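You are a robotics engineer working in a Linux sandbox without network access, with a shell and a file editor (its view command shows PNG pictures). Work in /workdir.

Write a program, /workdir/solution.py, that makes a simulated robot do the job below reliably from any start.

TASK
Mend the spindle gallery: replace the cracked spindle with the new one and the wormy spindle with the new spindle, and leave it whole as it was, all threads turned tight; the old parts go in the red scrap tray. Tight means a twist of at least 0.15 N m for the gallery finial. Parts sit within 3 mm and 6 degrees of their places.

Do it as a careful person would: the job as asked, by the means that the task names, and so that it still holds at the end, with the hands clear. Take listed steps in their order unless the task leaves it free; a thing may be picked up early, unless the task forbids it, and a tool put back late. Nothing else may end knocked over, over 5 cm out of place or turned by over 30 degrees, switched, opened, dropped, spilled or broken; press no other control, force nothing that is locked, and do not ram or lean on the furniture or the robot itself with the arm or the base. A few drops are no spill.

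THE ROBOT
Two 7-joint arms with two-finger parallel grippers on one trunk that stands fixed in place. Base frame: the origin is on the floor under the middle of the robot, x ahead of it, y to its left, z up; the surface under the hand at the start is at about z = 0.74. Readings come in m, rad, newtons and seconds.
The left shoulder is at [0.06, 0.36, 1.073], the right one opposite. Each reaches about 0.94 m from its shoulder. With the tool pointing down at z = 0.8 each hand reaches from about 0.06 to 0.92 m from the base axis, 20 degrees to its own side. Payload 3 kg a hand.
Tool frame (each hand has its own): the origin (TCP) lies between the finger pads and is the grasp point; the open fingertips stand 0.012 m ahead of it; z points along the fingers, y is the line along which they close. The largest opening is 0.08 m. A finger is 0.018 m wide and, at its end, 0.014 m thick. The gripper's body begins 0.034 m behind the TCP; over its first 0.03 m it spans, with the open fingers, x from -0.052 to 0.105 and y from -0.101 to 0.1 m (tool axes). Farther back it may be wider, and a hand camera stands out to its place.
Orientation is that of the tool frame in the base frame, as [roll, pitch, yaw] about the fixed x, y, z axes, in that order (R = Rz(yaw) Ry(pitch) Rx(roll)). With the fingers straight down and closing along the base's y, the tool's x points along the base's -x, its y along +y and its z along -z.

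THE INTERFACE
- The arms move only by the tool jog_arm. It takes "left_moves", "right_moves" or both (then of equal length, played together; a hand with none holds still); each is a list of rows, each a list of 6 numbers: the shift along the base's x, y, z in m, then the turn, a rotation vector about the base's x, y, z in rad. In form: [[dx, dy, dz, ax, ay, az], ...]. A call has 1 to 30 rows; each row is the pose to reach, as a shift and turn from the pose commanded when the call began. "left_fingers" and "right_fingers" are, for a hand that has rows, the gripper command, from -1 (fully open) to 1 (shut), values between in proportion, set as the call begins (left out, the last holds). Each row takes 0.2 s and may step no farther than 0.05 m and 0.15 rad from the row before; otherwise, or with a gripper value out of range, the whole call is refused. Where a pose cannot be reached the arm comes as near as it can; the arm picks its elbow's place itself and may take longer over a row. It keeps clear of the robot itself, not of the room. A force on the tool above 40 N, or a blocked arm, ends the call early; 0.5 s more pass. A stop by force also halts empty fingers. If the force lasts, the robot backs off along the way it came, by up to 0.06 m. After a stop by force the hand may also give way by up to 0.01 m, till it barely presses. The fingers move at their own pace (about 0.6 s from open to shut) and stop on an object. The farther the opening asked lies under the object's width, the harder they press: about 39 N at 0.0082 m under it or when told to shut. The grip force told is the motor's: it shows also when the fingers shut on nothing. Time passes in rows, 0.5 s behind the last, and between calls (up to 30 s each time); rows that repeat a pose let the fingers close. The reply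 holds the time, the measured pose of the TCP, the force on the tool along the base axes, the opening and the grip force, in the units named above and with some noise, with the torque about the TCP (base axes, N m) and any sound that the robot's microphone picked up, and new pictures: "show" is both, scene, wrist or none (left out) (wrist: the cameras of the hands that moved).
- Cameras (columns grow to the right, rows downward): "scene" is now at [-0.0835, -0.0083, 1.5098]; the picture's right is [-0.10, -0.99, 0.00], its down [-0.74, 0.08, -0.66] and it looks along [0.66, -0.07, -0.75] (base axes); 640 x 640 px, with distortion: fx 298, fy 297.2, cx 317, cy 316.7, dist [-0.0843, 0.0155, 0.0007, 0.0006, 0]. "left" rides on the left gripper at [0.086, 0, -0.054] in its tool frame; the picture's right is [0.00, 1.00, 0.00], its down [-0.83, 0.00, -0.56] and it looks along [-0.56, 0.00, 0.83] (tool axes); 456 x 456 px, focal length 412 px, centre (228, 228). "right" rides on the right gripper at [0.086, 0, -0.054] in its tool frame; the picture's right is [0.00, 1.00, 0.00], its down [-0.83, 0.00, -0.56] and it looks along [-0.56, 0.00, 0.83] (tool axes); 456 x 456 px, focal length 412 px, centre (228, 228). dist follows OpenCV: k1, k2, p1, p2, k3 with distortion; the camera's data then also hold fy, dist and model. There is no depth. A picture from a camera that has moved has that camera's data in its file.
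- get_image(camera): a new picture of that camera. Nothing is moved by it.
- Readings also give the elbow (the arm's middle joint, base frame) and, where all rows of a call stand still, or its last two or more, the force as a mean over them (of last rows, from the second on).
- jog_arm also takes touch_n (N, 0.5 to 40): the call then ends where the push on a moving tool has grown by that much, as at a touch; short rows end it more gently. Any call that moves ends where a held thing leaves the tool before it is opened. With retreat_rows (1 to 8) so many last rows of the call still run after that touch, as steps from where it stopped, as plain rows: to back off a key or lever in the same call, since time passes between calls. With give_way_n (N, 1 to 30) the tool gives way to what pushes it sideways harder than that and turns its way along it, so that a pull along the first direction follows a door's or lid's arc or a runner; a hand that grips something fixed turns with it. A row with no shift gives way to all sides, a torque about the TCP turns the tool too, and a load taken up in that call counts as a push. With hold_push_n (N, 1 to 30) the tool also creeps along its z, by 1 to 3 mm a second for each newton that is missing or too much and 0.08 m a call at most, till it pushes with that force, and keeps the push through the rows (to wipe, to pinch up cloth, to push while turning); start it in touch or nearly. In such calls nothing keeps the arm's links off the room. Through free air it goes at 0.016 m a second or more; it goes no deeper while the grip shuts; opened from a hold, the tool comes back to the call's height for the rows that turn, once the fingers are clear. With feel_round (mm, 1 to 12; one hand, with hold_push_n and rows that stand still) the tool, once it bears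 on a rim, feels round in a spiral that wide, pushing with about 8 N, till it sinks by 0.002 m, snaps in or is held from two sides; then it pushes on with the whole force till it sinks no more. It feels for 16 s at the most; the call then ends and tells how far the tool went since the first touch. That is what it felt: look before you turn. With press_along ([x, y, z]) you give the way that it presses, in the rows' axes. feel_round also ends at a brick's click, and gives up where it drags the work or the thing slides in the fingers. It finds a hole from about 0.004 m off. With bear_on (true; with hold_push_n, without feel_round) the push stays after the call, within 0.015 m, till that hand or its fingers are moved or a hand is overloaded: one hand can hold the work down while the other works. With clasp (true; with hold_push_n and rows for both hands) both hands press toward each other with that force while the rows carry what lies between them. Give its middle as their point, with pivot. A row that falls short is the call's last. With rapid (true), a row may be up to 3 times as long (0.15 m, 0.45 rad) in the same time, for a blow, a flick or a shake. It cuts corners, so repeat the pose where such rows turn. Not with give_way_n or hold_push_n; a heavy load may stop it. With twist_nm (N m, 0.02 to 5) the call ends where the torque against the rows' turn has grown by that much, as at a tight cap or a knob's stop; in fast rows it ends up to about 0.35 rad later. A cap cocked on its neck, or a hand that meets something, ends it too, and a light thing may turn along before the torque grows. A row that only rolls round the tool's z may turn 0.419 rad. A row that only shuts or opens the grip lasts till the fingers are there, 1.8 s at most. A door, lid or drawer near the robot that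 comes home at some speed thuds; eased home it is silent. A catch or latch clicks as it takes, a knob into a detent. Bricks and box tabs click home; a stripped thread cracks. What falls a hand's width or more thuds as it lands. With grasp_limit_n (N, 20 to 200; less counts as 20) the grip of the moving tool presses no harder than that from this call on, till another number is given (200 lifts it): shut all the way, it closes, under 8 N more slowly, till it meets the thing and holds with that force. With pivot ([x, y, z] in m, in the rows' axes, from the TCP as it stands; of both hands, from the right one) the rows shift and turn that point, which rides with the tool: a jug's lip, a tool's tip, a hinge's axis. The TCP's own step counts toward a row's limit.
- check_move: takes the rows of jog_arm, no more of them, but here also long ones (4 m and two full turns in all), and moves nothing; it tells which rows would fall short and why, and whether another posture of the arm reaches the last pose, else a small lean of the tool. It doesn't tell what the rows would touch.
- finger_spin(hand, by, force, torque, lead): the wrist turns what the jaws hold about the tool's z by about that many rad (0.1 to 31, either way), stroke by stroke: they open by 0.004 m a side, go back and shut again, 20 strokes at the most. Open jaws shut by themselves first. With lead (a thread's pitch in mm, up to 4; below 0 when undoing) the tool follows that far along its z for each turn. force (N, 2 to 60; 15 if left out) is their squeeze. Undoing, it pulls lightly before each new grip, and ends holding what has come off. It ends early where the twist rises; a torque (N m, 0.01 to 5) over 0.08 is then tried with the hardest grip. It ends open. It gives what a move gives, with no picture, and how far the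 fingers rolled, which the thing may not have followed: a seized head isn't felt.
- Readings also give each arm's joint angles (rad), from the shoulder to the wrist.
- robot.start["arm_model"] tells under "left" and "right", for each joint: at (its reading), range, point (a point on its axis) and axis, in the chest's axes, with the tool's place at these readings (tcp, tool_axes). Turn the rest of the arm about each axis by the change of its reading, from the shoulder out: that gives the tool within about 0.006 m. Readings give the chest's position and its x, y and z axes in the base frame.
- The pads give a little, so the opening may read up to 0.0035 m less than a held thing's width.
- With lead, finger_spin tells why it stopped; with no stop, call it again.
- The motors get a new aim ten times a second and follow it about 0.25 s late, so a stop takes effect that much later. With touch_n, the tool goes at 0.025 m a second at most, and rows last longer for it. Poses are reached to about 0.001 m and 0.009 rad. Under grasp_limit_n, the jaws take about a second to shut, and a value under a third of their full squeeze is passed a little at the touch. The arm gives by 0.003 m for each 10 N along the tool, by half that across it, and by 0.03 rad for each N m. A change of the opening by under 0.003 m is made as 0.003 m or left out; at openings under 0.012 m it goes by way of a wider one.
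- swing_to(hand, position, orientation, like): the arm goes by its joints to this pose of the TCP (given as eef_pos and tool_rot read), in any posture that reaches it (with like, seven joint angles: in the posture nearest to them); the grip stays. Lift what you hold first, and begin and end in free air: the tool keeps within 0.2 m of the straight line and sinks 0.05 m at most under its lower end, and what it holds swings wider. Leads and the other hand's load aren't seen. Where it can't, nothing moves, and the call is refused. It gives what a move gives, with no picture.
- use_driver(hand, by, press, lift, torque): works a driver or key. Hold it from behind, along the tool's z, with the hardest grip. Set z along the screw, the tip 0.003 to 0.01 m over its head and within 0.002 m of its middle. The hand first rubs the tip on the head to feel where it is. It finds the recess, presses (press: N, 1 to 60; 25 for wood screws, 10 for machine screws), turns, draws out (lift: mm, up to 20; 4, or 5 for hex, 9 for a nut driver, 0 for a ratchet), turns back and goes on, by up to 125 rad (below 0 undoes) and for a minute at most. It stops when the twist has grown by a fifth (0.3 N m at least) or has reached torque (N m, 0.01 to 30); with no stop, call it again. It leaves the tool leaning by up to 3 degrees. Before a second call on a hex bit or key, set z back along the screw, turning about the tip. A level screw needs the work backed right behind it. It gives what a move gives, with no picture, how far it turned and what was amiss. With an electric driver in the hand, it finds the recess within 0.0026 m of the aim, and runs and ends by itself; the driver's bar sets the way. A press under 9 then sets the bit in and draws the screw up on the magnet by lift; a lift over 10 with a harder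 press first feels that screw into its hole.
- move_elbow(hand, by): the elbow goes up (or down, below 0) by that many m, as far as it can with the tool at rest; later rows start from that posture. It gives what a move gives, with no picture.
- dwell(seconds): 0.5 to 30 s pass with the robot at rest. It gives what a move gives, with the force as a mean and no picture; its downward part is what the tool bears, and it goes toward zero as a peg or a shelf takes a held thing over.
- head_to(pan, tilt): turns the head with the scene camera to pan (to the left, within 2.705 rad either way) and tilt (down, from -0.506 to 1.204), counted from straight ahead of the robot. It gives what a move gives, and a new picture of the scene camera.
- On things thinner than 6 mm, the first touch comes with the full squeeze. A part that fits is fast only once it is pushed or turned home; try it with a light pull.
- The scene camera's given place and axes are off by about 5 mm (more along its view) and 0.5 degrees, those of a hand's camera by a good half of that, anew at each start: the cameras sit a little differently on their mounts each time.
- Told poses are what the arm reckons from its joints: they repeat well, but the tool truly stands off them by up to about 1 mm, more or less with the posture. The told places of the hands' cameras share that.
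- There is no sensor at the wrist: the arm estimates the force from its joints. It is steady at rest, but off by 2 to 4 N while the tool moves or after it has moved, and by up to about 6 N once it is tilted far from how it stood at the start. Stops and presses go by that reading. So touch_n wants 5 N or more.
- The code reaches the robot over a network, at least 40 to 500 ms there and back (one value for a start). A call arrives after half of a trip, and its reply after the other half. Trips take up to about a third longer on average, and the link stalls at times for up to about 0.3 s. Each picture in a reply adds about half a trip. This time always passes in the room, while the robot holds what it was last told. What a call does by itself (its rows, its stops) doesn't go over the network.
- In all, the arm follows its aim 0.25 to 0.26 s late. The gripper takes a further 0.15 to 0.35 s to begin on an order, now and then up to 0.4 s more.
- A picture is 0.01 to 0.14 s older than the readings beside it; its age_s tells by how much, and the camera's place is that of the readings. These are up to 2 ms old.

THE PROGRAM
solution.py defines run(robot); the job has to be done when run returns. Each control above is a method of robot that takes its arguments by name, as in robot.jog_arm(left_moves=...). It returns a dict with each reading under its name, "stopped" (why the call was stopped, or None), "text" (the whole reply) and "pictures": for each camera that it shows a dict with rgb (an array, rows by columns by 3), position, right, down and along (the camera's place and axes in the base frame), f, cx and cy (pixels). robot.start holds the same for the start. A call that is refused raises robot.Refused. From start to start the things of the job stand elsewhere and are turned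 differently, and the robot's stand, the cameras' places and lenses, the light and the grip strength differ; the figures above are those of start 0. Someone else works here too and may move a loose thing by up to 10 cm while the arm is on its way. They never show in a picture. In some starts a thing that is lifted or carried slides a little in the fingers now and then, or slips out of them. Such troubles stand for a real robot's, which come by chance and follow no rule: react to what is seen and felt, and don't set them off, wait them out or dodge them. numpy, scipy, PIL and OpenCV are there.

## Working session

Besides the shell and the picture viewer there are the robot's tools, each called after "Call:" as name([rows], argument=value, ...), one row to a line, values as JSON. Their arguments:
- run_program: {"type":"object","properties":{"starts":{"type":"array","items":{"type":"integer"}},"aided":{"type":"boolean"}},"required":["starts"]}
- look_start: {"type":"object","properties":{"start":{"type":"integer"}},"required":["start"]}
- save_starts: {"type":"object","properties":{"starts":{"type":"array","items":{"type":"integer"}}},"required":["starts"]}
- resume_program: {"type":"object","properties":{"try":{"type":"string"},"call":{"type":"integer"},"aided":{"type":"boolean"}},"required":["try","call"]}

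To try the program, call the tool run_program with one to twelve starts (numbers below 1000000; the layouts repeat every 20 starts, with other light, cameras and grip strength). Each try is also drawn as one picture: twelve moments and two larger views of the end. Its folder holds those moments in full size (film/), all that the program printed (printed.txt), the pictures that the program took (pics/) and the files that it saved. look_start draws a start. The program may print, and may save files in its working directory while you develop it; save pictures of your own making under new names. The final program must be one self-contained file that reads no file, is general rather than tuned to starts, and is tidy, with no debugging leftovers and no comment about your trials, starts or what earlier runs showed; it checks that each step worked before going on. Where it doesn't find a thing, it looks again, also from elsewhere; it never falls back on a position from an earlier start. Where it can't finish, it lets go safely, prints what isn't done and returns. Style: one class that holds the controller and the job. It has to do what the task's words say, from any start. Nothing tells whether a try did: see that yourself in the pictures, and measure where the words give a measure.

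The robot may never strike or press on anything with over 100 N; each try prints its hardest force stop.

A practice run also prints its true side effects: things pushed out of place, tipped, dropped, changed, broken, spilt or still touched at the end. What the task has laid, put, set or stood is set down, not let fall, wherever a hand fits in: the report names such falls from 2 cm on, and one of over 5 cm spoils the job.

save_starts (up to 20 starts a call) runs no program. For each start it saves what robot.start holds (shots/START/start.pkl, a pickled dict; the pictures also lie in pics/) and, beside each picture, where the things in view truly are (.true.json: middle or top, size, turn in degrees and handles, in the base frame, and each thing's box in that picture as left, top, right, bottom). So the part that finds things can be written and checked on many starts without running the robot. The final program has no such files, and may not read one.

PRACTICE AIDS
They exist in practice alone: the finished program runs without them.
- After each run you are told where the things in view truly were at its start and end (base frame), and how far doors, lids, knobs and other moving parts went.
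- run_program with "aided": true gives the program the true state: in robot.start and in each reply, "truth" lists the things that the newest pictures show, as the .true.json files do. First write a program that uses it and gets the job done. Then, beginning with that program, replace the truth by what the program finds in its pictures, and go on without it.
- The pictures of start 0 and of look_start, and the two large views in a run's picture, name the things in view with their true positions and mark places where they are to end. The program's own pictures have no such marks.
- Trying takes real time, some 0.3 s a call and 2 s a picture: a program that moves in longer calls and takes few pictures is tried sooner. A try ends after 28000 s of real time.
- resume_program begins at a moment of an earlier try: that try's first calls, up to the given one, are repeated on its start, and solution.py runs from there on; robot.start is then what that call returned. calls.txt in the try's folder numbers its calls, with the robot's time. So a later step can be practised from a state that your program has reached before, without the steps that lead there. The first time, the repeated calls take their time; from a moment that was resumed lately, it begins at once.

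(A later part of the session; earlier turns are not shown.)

```bash
cd /workdir && sed -n 1,560p src/b_job.py
```

```text
# ---------------------------------------------------------------- the robot

SIDE = {'left': 1, 'right': -1}
TABLE_HEIGHT = 0.74
FINGERTIP = 12
STUD_LENGTH = 6
HALF_TURN = np.arange(-6, 6) * np.pi / 12
FULL_TURN = np.arange(-12, 12) * np.pi / 12

# The hand behind its fingers, in the tool's axes: body, connector, camera, its bracket, grip handle, wrist.
HAND = [box((42, 204), (-112, -34)), box((26, 34), (-83, -44), (-40, 0)), box((39, 30), (-85, -47), (93.5, 0)),
        box((55, 16), (-100, -70), (52.5, 0)), box((110, 180), (-152, -112)), box((90, 90), (-270, -152))]
CAMERA = pose([0.086, 0, -0.054], np.array([Y, [-0.8276, 0, -0.5613], [-0.5613, 0, 0.8276]]).T)


def fingers(opening):
    half = opening / MM / 2
    return [part for k in (-1, 1) for part in (box((19, 15), (-12, 12.5), (0, k * (half + 7))),
                                               box((23, 25), (-34, -10), (0, k * (half + 13))))]


def skin(boxes, gap=8 * MM):
    """Points all over the faces of the boxes."""
    points = []
    for s in boxes:
        lines = [np.linspace(a, b, int((b - a) / gap) + 2) for a, b in zip(s.low, s.high)]
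        grid = np.array(list(itertools.product(*lines)))
        points.append(grid[((grid == s.low) | (grid == s.high)).any(1)])
    return np.vstack(points)


HAND_SKIN = skin(HAND)


def tool_pose(p=(0, 0, 0), yaw=0.0, lean=0.0):
    """Fingers down. At yaw 0 the camera is on the robot's side; lean tips the fingers away from the camera."""
    return pose(p, turn(UP * yaw) @ turn(-Y * lean) @ np.diag([-1.0, 1.0, -1.0]))


def tool_yaw(T):
    return float(np.arctan2(-T[0, 1], T[1, 1]))


def viewpoint(target, distance, yaw=0.0, lean=0.0):
    """The tool pose at which the hand's camera looks at the target from that distance."""
    T = tool_pose(yaw=yaw, lean=lean)
    return pose(target - place(T @ CAMERA, UP * distance)) @ T


def untwisted(grip):
    """A tool pose that is given in a part's axes, turned round the part's z until it has no yaw."""
    return pose(R=turn(-UP * tool_yaw(grip))) @ grip


def grip_lean(grip):
    """The lean of a tool pose that is given in a part's axes."""
    return float(np.arctan2(-grip[2, 0], -grip[2, 2]))


def wrap(angle):
    return (angle + np.pi) % (2 * np.pi) - np.pi


def upright(T):
    return pose(T[:3, 3], turn(UP * heading(T)))


def at(x=0.0, y=0.0, z=0.0):
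    """A shift given in mm, as a pose."""
    return pose(np.array([x, y, z]) * MM)


def make_part(name, what, widths, holds, leans, slack=6):
    """A thing to be moved, with the ways to hold it.

    The jaws close across its shaft's z, to one of the widths, at one of the holds along it. To be put in its
    place it has to be held by the first width, within slack of the first hold, and with a lean between the
    leans. home tells that it is still, or again, in its seat; T is its pose while it is known to lie loose.
    """
    return NS(name=name, what=what, widths=np.array(widths) * MM, holds=np.array(holds) * MM, leans=leans,
              slack=slack * MM, shaft=np.eye(4), home=True, T=None, last_seen=None)


def make_spindle(name, scrap=False):
    return make_part(name, SPINDLE, (19, 21), (83, 37, 4), None if scrap else (0.15, 1.05))


class GalleryMender:
    """The controller of both arms, and the job."""

    RESTING_POSTURE = [0.6, -0.75, -0.6, 2.55, -0.45, 1.27, 0.3]
    FINIAL_GRIP = tool_pose([0, 0, 14 * MM])
    TIGHT_TWIST = 0.25
    NUDGES = ((0, 0), (0, 0), (1.3, 0), (-1.3, 0), (0, 1.3), (0, -1.3), (2.5, 0), (-2.5, 0))

    def __init__(self, robot):
        self.robot = robot
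        self.now = robot.start
        self.shoulder = {hand: np.add(self.now['chest position'], self.now['arm_model'][hand]['point'][0])
                         for hand in SIDE}
        self.mount = {camera: np.zeros(6) for camera in (*SIDE, 'scene')}
        self.load = dict.fromkeys(SIDE)
        self.holder = self.fitter = None
        self.setbacks = 0
        self.base = self.stand = self.tray = self.stud = None
        self.table, self.table_views = TABLE_HEIGHT, []
        self.filled, self.stocked = list(SLOTS), list(STAND_HOLES)
        self.finial = make_part('finial', FINIAL, (26,), (5,), (-0.02, 0.02))
        self.rail = make_part('top rail', RAIL, (34, 14), sorted(range(-150, 151, 25), key=abs), (1.2, 1.95), 90)
        self.old = [make_spindle(name, scrap=True) for name in ('cracked spindle', 'wormy spindle')]
        self.undone = [f'the {part.name} is not {goal}' for part in self.old for goal in ('in the tray', 'replaced')]

    # ------------------------------------------------------------ controller

    def call(self, control, **arguments):
        """Runs one control and returns why it stopped, if it did."""
        self.now = getattr(self.robot, control)(**arguments)
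        return self.now['stopped']

    def fell_short(self):
        return 'out of reach' in self.now['text']

    def tool(self, hand):
        return pose(self.now[hand + '_eef_pos'], Rotation.from_euler('xyz', self.now[hand + '_tool_rot']).as_matrix())

    def opening(self, hand):
        return self.now[hand + '_opening']

    def held(self, hand):
        """The pose of the part in the hand."""
        return self.tool(hand) @ inverse(self.load[hand].grip)

    def bearing(self, hand, T):
        way = T[:3, 3] - self.shoulder[hand]
        return np.arctan2(way[1], way[0])

    def roll(self, hand, T):
        """About how far the last joint is from the middle of its range at tool pose T, as a turn to the left."""
        return wrap(tool_yaw(T) - self.bearing(hand, T) + SIDE[hand] * np.pi / 4)

    def in_reach(self, hand, T):
        way = place(T, -0.21 * UP) - self.shoulder[hand]
        along = way @ T[:3, 2]
        stretch = np.hypot(along, np.linalg.norm(way - along * T[:3, 2]) - 0.088)
        return 0.2 < stretch < 0.705 and abs(self.roll(hand, T)) < 2.75

    def path(self, hand, start, goal, step, turn_step):
        """Poses straight to the goal; the tool rolls the way round that the wrist allows."""
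        axis = np.cross(start[:3, 2], goal[:3, 2])
        swing = unit(axis) * np.arctan2(np.linalg.norm(axis), start[:3, 2] @ goal[:3, 2])
        twist = heading(inverse(pose(R=turn(swing)) @ start) @ goal)
        allowed = self.roll(hand, start) + self.bearing(hand, start) - self.roll(hand, goal) - self.bearing(hand, goal)
        twist = allowed + wrap(twist - allowed)
        count = int(max(apart(start, goal) / step, np.hypot(twist, np.linalg.norm(swing)) / turn_step)) + 1
        return [pose((1 - k) * start[:3, 3] + k * goal[:3, 3], turn(swing * k) @ start[:3, :3] @ turn(UP * twist * k))
                for k in np.arange(1, count + 1) / count]

    def rows(self, hand, poses):
        tool = self.tool(hand)
        return {hand + '_moves': [[*map(float, T[:3, 3] - tool[:3, 3]),
                                   *map(float, Rotation.from_matrix(T[:3, :3] @ tool[:3, :3].T).as_rotvec())]
                                  for T in poses]}

    def route(self, hand, start, goal):
        """The corners of a way to the goal: over the gallery, or with a load no higher than need be."""
        part = self.load[hand]
        top = self.table + (0.172 if self.finial.home else 0.152) + (part.hang if part else 0.03)
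        for height in [*np.arange(min(start[2, 3], goal[2, 3]) if part else top, top, 0.02), top]:
            ends = [raised(end, height - end[2, 3]) if end[2, 3] < height - 0.005 else end for end in (start, goal)]
            if height == top or all(self.clearance(T, part.width, part) > 0.008
                                    for T in self.path(hand, *ends, 0.015, 0.1)):
                return [end for end in ends if end is not start and end is not goal] + [goal]

    def can_visit(self, hand, *goals):
        """Whether the arm gets to the goals, one after the other, from its present posture."""
        poses = [self.tool(hand)]
        for goal in goals:
            for corner in self.route(hand, poses[-1], goal):
                poses += self.path(hand, poses[-1], corner, 1.0, 0.7)
        return 'every row is in reach' in self.robot.check_move(**self.rows(hand, poses[1:31]))['text']

    def jog(self, hand, goal, step=0.04, turn_step=0.125, **options):
        """Moves the tool straight to the goal, and returns why it stopped, if it did."""
        while True:
            poses = self.path(hand, self.tool(hand), goal, step, turn_step)
            stopped = self.call('jog_arm', **self.rows(hand, poses[:22]), **options)
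            if self.check_loads(hand):
                continue
            if stopped or len(poses) <= 22 or apart(self.tool(hand), poses[21]) > 0.005 or self.fell_short():
                return stopped

    def move(self, hand, goal, step=0.04, **options):
        """A move that has to arrive."""
        stopped = self.jog(hand, goal, step, **options)
        if stopped or apart(self.tool(hand), goal) > 0.008:
            raise RuntimeError(f'the {hand} hand did not get through ({stopped or "out of reach"})')

    def settle(self, hand, goal, point=(0, 0, 0)):
        """Moves until the point, given in the tool's axes, is as near to its goal as the arm can bring it."""
        self.move(hand, goal, 0.02)
        for _ in range(4):
            tool = self.tool(hand)
            miss = place(goal, point) - place(tool, point)
            askew = Rotation.from_matrix(goal[:3, :3] @ tool[:3, :3].T).magnitude()
            if np.linalg.norm(miss[:2]) < 0.3 * MM and abs(miss[2]) < 0.7 * MM and askew < 0.006:
                break
            if np.linalg.norm(self.now[hand + '_ft_force']) > 14:
                raise RuntimeError(f'the {hand} hand bears on something')
            self.move(hand, goal if askew >= 0.006 else pose(miss) @ tool)

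    def come_down(self, hand, goal, beyond=0.0):
        """Lowers the tool to the goal, or that much beyond it, slowly at the last. Tells whether it met something."""
        return bool(self.jog(hand, raised(goal, 0.008), 0.01, touch_n=7)
                    or self.jog(hand, raised(goal, -beyond), 0.002, touch_n=6))

    def travel(self, hand, goal, strict=True):
        """Goes to the goal round the known things; unless strict, as near to it as the arm reaches."""
        step = 0.025 if self.load[hand] else 0.04
        for corner in self.route(hand, self.tool(hand), goal):
            if strict:
                self.move(hand, corner, step)
            elif self.jog(hand, corner, step):
                raise RuntimeError(f'the {hand} hand met something ({self.now["stopped"]})')

    def park(self, hand):
        """Brings the hand back beside the work, and its arm into a posture far from the ends of its joints."""
        spot = [0.42, 0.41 * SIDE[hand], 1.1]
        self.travel(hand, tool_pose(spot), strict=False)
        if self.tool(hand)[2, 3] < 1.0:
            self.jog(hand, raised(self.tool(hand), spot[2] - self.tool(hand)[2, 3]))
        if np.abs(np.subtract(self.now[hand + '_joint angles'], self.RESTING_POSTURE)).max() > 0.3:
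            self.call('swing_to', hand=hand, position=spot, orientation=[np.pi, 0.0, np.pi], like=self.RESTING_POSTURE)

    def set_jaws(self, hand, opening, **options):
        self.call('jog_arm', **{hand + '_moves': [[0.0] * 6], hand + '_fingers': float(1 - opening / 0.04)}, **options)

    def grasp(self, hand, part, grip):
        """Shuts the jaws on the part; grip is the tool's pose in the part's axes."""
        self.set_jaws(hand, 0.0, grasp_limit_n=200)
        width = min(part.widths, key=lambda width: abs(width - MM - self.opening(hand)))
        if abs(width - MM - self.opening(hand)) > 4 * MM:
            self.set_jaws(hand, min(0.08, max(part.widths[0], self.opening(hand)) + 0.014))
            raise RuntimeError(f'the jaws did not get a proper hold of the {part.name}')
        part.grip = nudge(grip, [0, inverse(grip)[1, 3], 0, 0, 0, 0])
        part.width, part.home, part.T, self.load[hand] = width, False, None, part
        part.hang = max(0.03, self.tool(hand)[2, 3] - place(self.held(hand), skin(part.what.solids))[:, 2].min())

    def release(self, hand):
        part = self.load[hand]
        part.last_seen, self.load[hand] = self.held(hand), None
        self.set_jaws(hand, part.width + 0.013)

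    def check_loads(self, busy):
        """Notes parts that have slipped out of the jaws. Tells whether the last call was cut short by that."""
        cut_short = 'left the tool' in (self.now['stopped'] or '')
        if cut_short:
            self.call('dwell', seconds=1.0)
        for hand, part in self.load.items():
            if part and (self.opening(hand) < 4 * MM or self.now[hand + '_gripper_force'] < 3):
                part.last_seen, self.load[hand] = self.held(hand), None
                if hand == busy:
                    raise RuntimeError(f'the {part.name} slipped out of the {hand} hand')
                print(f'The {part.name} slipped out of the {hand} hand; it will be picked up again.')
        return cut_short

    # ------------------------------------------------------------ seeing

    def look(self, camera):
        picture = self.robot.get_image(camera=camera)['pictures'][camera]
        covers = [(fingers(self.opening(hand)) + ([] if hand == camera else HAND), self.tool(hand)) for hand in SIDE]
        return make_view(picture, self.mount[camera], covers)

    def look_from(self, hand, T):
        """A view from tool pose T or near it. An arm that winds itself up on the way starts afresh."""
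        self.travel(hand, T, strict=False)
        if self.fell_short() and 'at its end' in self.now['text'] and not self.load[hand]:
            self.park(hand)
            self.travel(hand, T, strict=False)
        return self.look(hand)

    def look_at_gallery(self, hand, point, distance, yaw=0.0, lean=0.0):
        return self.look_from(hand, self.base @ viewpoint(np.array(point) * MM, distance, yaw, lean))

    def gallery(self):
        return gallery(self.filled, self.rail.home, self.finial.home)

    def obstacles(self, tint=None):
        """The known things as (solids, pose); with a tint, only the fixed ones of that colour."""
        whole = self.gallery()
        teal = whole.solids[:whole.tinted]
        known = [('teal', teal, self.base), ('wood', whole.solids[len(teal):], self.base),
                 ('wood', stand(self.stocked).solids, self.stand), ('red', TRAY_WALLS, self.tray)]
        known += [(None, part.what.solids, part.T) for part in (self.finial, self.rail, *self.old)]
        return [(solids, T) for colour, solids, T in known if T is not None and tint in (None, colour)]

    def clearance(self, T, opening, load=None):
        """How near the hand, and its load if given, come to the known things; the fingers may come a bit nearer."""
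        body, tips, things = place(T, HAND_SKIN), place(T, skin(fingers(opening), 5 * MM)), self.obstacles()
        if load:
            body = np.vstack([body, place(T @ inverse(load.grip), skin(load.what.solids))])
        return min(gaps(body, things).min(), gaps(tips, things).min() + 2.5 * MM, body[:, 2].min() - self.table)
< truncated lines 304-316 >
...(views, self.gallery(), self.base @ at(x, y), [2 * MM, 2 * MM, MM, 0.002, 0.002, 0.006])
                     for x, y in ((0, 0), (2, 0), (-2, 0), (0, 2), (0, -2))), key=lambda f: f.support)
        if found.support < 0.45:
            raise RuntimeError('the gallery is not to be seen where it stood')
        self.base = upright(found.T)
        return found.T

    def measure_load(self, hand, view):
        """Measures how the part sits in the jaws, since it may have slid or turned. Tells whether it was seen."""
        part, tool = self.load[hand], self.tool(hand)

        def best_fit(guesses):
            return max((fit([view], part.what, T, [3 * MM, 0.7 * MM, 3 * MM, 0.005, 0.04, 0.005], axes=tool)
                        for T in guesses), key=lambda f: f.support * f.contrast)

        poses = [nudge(tool, [0, 0, 0, 0, angle, 0]) @ inverse(part.grip) for angle in np.linspace(-0.4, 0.4, 21)]
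        shifts = lattice(0.018, 1.5 * MM, tool[:3, [0, 2]].T)
        found = best_fit([self.held(hand), *search([view], part.what, poses, shifts, 1.5 * MM, count=3)])
        found = best_fit(pose(tool[:3, 0] * x * MM) @ found.T for x in range(-8, 9, 2))
        if found.support * found.contrast < 0.2:
            self.check_loads(hand)
            return False
        part.grip = inverse(found.T) @ tool
        return True

    def look_past_load(self, hand):
        """Measures the load, and returns the view past it. A load that cannot be made out is set down."""
        part, view = self.load[hand], self.look(hand)
        if not self.measure_load(hand, view):
            self.lay_aside(hand)
            raise RuntimeError(f'the {part.name} was not to be seen in the {hand} hand')
        return self.past_load(hand, view)

    def spots_round(self, T, step):
        """Spots on the table under T and round it, the nearest first, but none far behind the gallery."""
        spots = T[:3, 3] * [1, 1, 0] + self.table * UP + sorted(lattice(step, step), key=np.linalg.norm)
        return [spots[0], *spots[1:][place(inverse(self.base), spots[1:])[:, 0] < 0.08]]

    def seek(self, hand, name, what, guess, angles):
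        """Finds a thing that stands on the table near the guess, looking round more widely if need be."""
        for spot in self.spots_round(guess, 0.16):
            view = self.past_load(hand, self.look_from(hand, viewpoint(spot + 0.03 * UP, 0.36, lean=-0.15)))
            found = locate(view, what, pose(spot), 0.14, angles, avoid=[(BOARD, self.base)])
            if found.support > 0.25 and found.contrast > 0.28 and found.support + found.contrast > 1.0:
                return found.T
        raise RuntimeError(f'the {name} is not to be found')

    def in_tray(self, part):
        if part.T is None:
            return False
        ends = place(inverse(self.tray) @ part.T, np.outer([-5, 92], UP * MM))
        return (np.abs(ends[:, :2]) < TRAY.solids[0].high[:2]).all() and ends[:, 2].mean() < TRAY.solids[0].high[2]

    def seek_tray(self, hand):
        scrap = [part for part in self.old if self.in_tray(part)]
        before, self.tray = self.tray, self.seek(hand, 'scrap tray', TRAY, self.tray, HALF_TURN)
        for part in scrap:
            part.T = pose(self.tray[:3, 3] - before[:3, 3]) @ part.T

    def seek_stand(self, hand):
        self.stand = self.seek(hand, 'stand of the new spindles', stand(self.stocked), self.stand, FULL_TURN)

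    def look_round(self, hand, spot):
        """Views of a spot on the table from several sides."""
        self.park(hand)
        self.set_jaws(hand, 0.08)
        self.table_views = [
            covered(self.look_from(hand, viewpoint(spot + 0.03 * UP, 0.4, yaw * SIDE[hand], lean)), self.obstacles())
            for yaw, lean in ((0.0, 0.1), (1.3, 0.0), (0.0, -0.45), (-1.5, 0.0))]
        return self.table_views

    def find(self, hand, part):
        """Finds a part that lies loose, whichever way, near where it was last seen."""
        part.T, what = None, part.what
        others = [other.T for other in self.old if other.T is not None and other.what is what]
        room = (lattice(0.26, 5 * MM)[:, None] + np.arange(5, 165, 5)[:, None] * MM * UP).reshape(-1, 3)
        for spot in self.spots_round(part.last_seen, 0.2):
            views = self.look_round(hand, spot)
            for found in find_fallen(views, what, strays(views, what.tint, spot + room, self.obstacles(what.tint))):
                if (found.support > 0.58 and found.contrast > 0.25
                        and all(apart(found.T @ at(z=44), T @ at(z=44)) > 0.008 for T in others)):
                    stands = what is FINIAL and tilt(found.T) < 0.12
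                    part.T = part.last_seen = pose(found.T[:3, 3]) if stands else found.T
                    return
        raise RuntimeError(f'the {part.name} is not to be found')

    # ------------------------------------------------------------ loose parts

    def misfit(self, part, grip):
        """How far a grip is from one with which the part can be put in its place."""
        grip = untwisted(inverse(part.shaft) @ grip)
        lean = grip_lean(grip)
        if not part.leans:
            return max(0.0, 0.55 - abs(lean))
        crossing = grip[2, 3] + grip[0, 3] / np.tan(lean) if abs(lean) > 0.15 else part.holds[0]
        return (max(0.0, part.leans[0] - lean, lean - part.leans[1])
                + 20 * max(0.0, abs(crossing - part.holds[0]) - part.slack))

    def plan_grip(self, hand, part, T):
        """The handiest grip on a part at pose T for which there is room. Jaws that close askew turn it straight."""
        shaft, options = T @ part.shaft, []
        if part is self.rail and shaft[:3, 2] @ self.base[:3, 1] * SIDE[hand] > 0:
            shaft = nudge(shaft, [0, 0, 0, np.pi, 0, 0])
        axis = shaft[:3, 2]
        for yaw, lean, hold, back in itertools.product(FULL_TURN + np.arctan2(axis[1], axis[0]), np.arange(-5, 6) * 0.15,
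                                                       part.holds, (0, 3, 6, 9, 12)):
            goal = tool_pose(place(shaft, hold * UP), yaw, lean) @ at(z=-back)
            x, y, z = axis @ goal[:3, :3]
            skew = np.arcsin(min(abs(y), 1.0))
            if skew < (1.1 if part.what is SPINDLE else 0.2) and back * np.hypot(x, y) < (7 if part is self.finial else 10):
                grip = part.shaft @ tool_pose(hold * UP, 0, np.arctan2(-x, -z)) @ at(z=-back)
                cost = (self.misfit(part, grip) + 4 * skew + 0.4 * abs(lean) + 0.02 * back + 0.05 * abs(self.roll(hand, goal))
                        + (10 * abs(hold) if part is self.rail else 0))
                opening = min(0.08, (part.widths.max() + 0.018 * np.sin(skew)) / np.cos(skew) + 0.011)
                options.append(NS(cost=cost, goal=goal, grip=grip, opening=opening))
        options.sort(key=lambda option: option.cost)
        for margin in (7 * MM, 3 * MM):
            for option in options:
                if margin > 3 * MM and option.cost > options[0].cost + 0.5:
                    break
                if self.has_room(hand, option.goal, option.opening, margin) and self.can_visit(hand, option.goal):
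                    return option
        return None

    def shoves(self, part, T):
        """Yields ways to shove a part at pose T into the open: the place of the fingertips, and their shift."""
        things, shoves, radius = self.obstacles(), [], part.widths[0] / 2
        spots = place(T @ part.shaft, np.outer(np.linspace(part.holds.min(), part.holds.max(), 5), UP))
        ways = [(spot, spot, turn(UP * angle) @ X * 0.01) for spot in spots for angle in FULL_TURN[::2]]
        if part is self.rail:
            first, *_, last = sorted(spots, key=lambda spot: -SIDE[self.holder] * spot[1])
            ways.append((last + 0.012 * unit(last - first), first, 0.02 * unit((first - last) * [1, 1, 0])))
        for spot, freed, step in ways:
            low, high = (gaps(freed + np.outer(range(6), step) + z * UP, things) for z in (0.0, 0.12))
            gain = np.minimum(high, 0.14) + 0.5 * np.minimum(low, 0.03)
            gain = (gain - gain[0]) * np.cumprod(low >= min(low[0], radius) - 2 * MM)
            if gain.max() > 0.004:
                shoves.append((gain.max() * (1 if spot is freed else 4), spot, step * gain.argmax()))
        for _, spot, shift in sorted(shoves, key=lambda shove: -shove[0]):
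            for lift, back in itertools.product((-6 * MM, 3 * MM, 6 * MM), (8 * MM, 13 * MM, 19 * MM)):
                yield spot - (radius + back) * unit(shift) + lift * UP, shift + (back - 0.01) * unit(shift)

    def plan_shove(self, hand, part, T):
        """The tool pose from which the shut fingers shove a part at pose T into the open, and their shift."""
        tips, leans = skin(fingers(0.0), 5 * MM), (0.0, 0.15, 0.3, 0.38, 0.46, 0.54, -0.3, -0.6)
        turns = [tool_pose((0, 0, 0), yaw, lean) @ at(z=-FINGERTIP) for lean in leans for yaw in FULL_TURN]
        turns = [raised(R, -place(R, tips)[:, 2].min()) for R in turns]
        outlines = np.vstack([place(R, skin(HAND + fingers(0.0), 0.05)) for R in turns])
        for point, shift in self.shoves(part, T):
            roomy = gaps(point + outlines, self.obstacles()).reshape(len(turns), -1).min(1) > 0
            for start in (pose(point) @ R for R in itertools.compress(turns, roomy)):
                if gaps(place(start, tips), [(part.what.solids, T)]).min() > MM and self.has_room(hand, start, 0.0):
                    share = max(itertools.takewhile(lambda k: self.has_room(hand, pose(k * shift) @ start, 0.0),
                                                    np.linspace(0.125, 1, 8)), default=0)
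                    if share > 0.3 and self.can_visit(hand, start):
                        return start, share * shift
        raise RuntimeError(f'there is no getting at the {part.name} where it lies')

    def shove_clear(self, hand, part, T):
        start, shift = self.plan_shove(hand, part, T)
        self.set_jaws(hand, 0.0)
        self.travel(hand, raised(start, 0.04))
        self.come_down(hand, start)
        self.jog(hand, pose(shift + MM * UP) @ self.tool(hand), 0.004, touch_n=8)
        self.move(hand, raised(self.tool(hand), 0.05))

    def pick_up(self, hand, part):
        """Grips and lifts a part that lies loose, shoving it into the open first if need be."""
        for _ in range(4):
            if part.T is None:
                self.find(hand, part)
            T, part.T = part.T, None
            self.park(hand)
            plan = self.plan_grip(hand, part, T)
            if plan:
                break
            self.shove_clear(hand, part, T)
        else:
            raise RuntimeError(f'the {part.name} does not come into the open')
        self.set_jaws(hand, plan.opening)
        view = covered(self.look_from(hand, raised(plan.goal, 0.05)), self.obstacles())
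        found = fit([view], part.what, T, np.repeat([2 * MM, 0.02], 3), 10)
        if found.support < 0.35 or found.contrast < 0.15:
            raise RuntimeError(f'the {part.name} is no longer where it was seen')
        goal = pose((place(found.T @ inverse(T), plan.goal[:3, 3]) - plan.goal[:3, 3]) * [1, 1, 0]) @ plan.goal
        touched = self.come_down(hand, goal)
        short = self.tool(hand)[2, 3] - goal[2, 3]
        if short > 5 * MM:
            raise RuntimeError(f'the {hand} hand does not get down to the {part.name}')
        self.settle(hand, raised(goal, short + MM if touched else 0))
        self.grasp(hand, part, plan.grip @ inverse(goal) @ self.tool(hand))
        self.move(hand, raised(self.tool(hand), 0.03), 0.005, touch_n=20)

    def hold(self, hand, part):
        """Sees to it that the hand holds the part so that it can be put in its place, changing the grip if need be."""
        for _ in range(4):
            if not self.load[hand]:
                self.pick_up(hand, part)
            if self.misfit(part, part.grip) < 0.05 and abs(part.width - part.widths[0]) < 3 * MM:
                return
            self.lay_aside(hand)
        raise RuntimeError(f'the {part.name} cannot be brought into a proper grip')

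    def is_bare(self, points):
        """Whether the last views of the table show nothing but its even top under these points."""
        points, seen = points * [1, 1, 0] + self.table * UP, False
        for view in self.table_views:
            pixels = project(view, points[in_sight(view, points)])
            if len(pixels) > 0.8 * len(points):
                shade, seen = sample(view.rgb, pixels).sum(1), True
                if sample(view.tints['plain'], pixels).mean() < 0.9 or shade.std() > 0.2 * shade.mean():
                    return False
        return seen

    def work_spot(self):
        """The spot on the table in front of the gallery, round which parts are set down."""
        return place(self.base, np.array([-120, 0, TABLE_Z]) * MM)

    def way_to_lay(self, part, yaw):
        """How the held finial is set upright, or a spindle level, on the work spot, and then gripped properly."""
        lean, spot = grip_lean(part.grip), self.work_spot()
        T = tool_pose(spot, yaw, np.clip(lean if part is self.finial else lean - np.sign(lean) * np.pi / 2, -0.75, 0.42))
        body = place(T @ inverse(part.grip), skin(part.what.solids))
        T = raised(T, self.table + MM - np.vstack([body, place(T, skin(fingers(part.width + 0.013)))])[:, 2].min())
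        rest = T @ inverse(part.grip)
        if part is self.finial:
            again = pose(spot, turn(UP * yaw)) @ self.FINIAL_GRIP
        else:
            again = pose(rest[:3, 3] * [1, 1, 0] + (self.table + 0.01) * UP, lying(unit(rest[:3, 2] * [1, 1, 0])))
            again = again @ tool_pose(part.holds[0] * UP, 0, 0.97) @ at(z=-9)
        low = np.vstack([place(T, HAND_SKIN), place(again, HAND_SKIN)])
        return NS(poses=(T, again), body=body, ground=(body[::12, None] + lattice(0.012, 0.012)).reshape(-1, 3),
                  low=low[low[:, 2] < self.table + 0.042][::4])

    def free_place(self, hand):
        """A tool pose that sets the load on bare table, if possible with room to grip it properly afterwards."""
        spot, things, shifts = self.work_spot(), self.obstacles(), lattice(0.26, 0.02)
        ahead, sideways = (shifts @ self.base[:3, :2]).T
        shifts = shifts[(gaps(spot + shifts, things) > 0.025) & (np.abs(ahead) < 0.11) & (sideways * SIDE[hand] > -0.11)]
        merit = np.minimum(gaps(spot + shifts, things), 0.045) - 0.1 * np.linalg.norm(shifts, axis=1)
        ways = [self.way_to_lay(self.load[hand], yaw)
                for yaw in sorted(FULL_TURN, key=lambda yaw: abs(self.roll(hand, tool_pose(spot, yaw))))]
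        for margin, count in ((0.01, 2), (0.003, 2), (0.003, 1)):
            for shift, way in itertools.product(shifts[np.argsort(-merit)], ways):
                poses, low = [pose(shift) @ T for T in way.poses[:count]], way.low + shift
```

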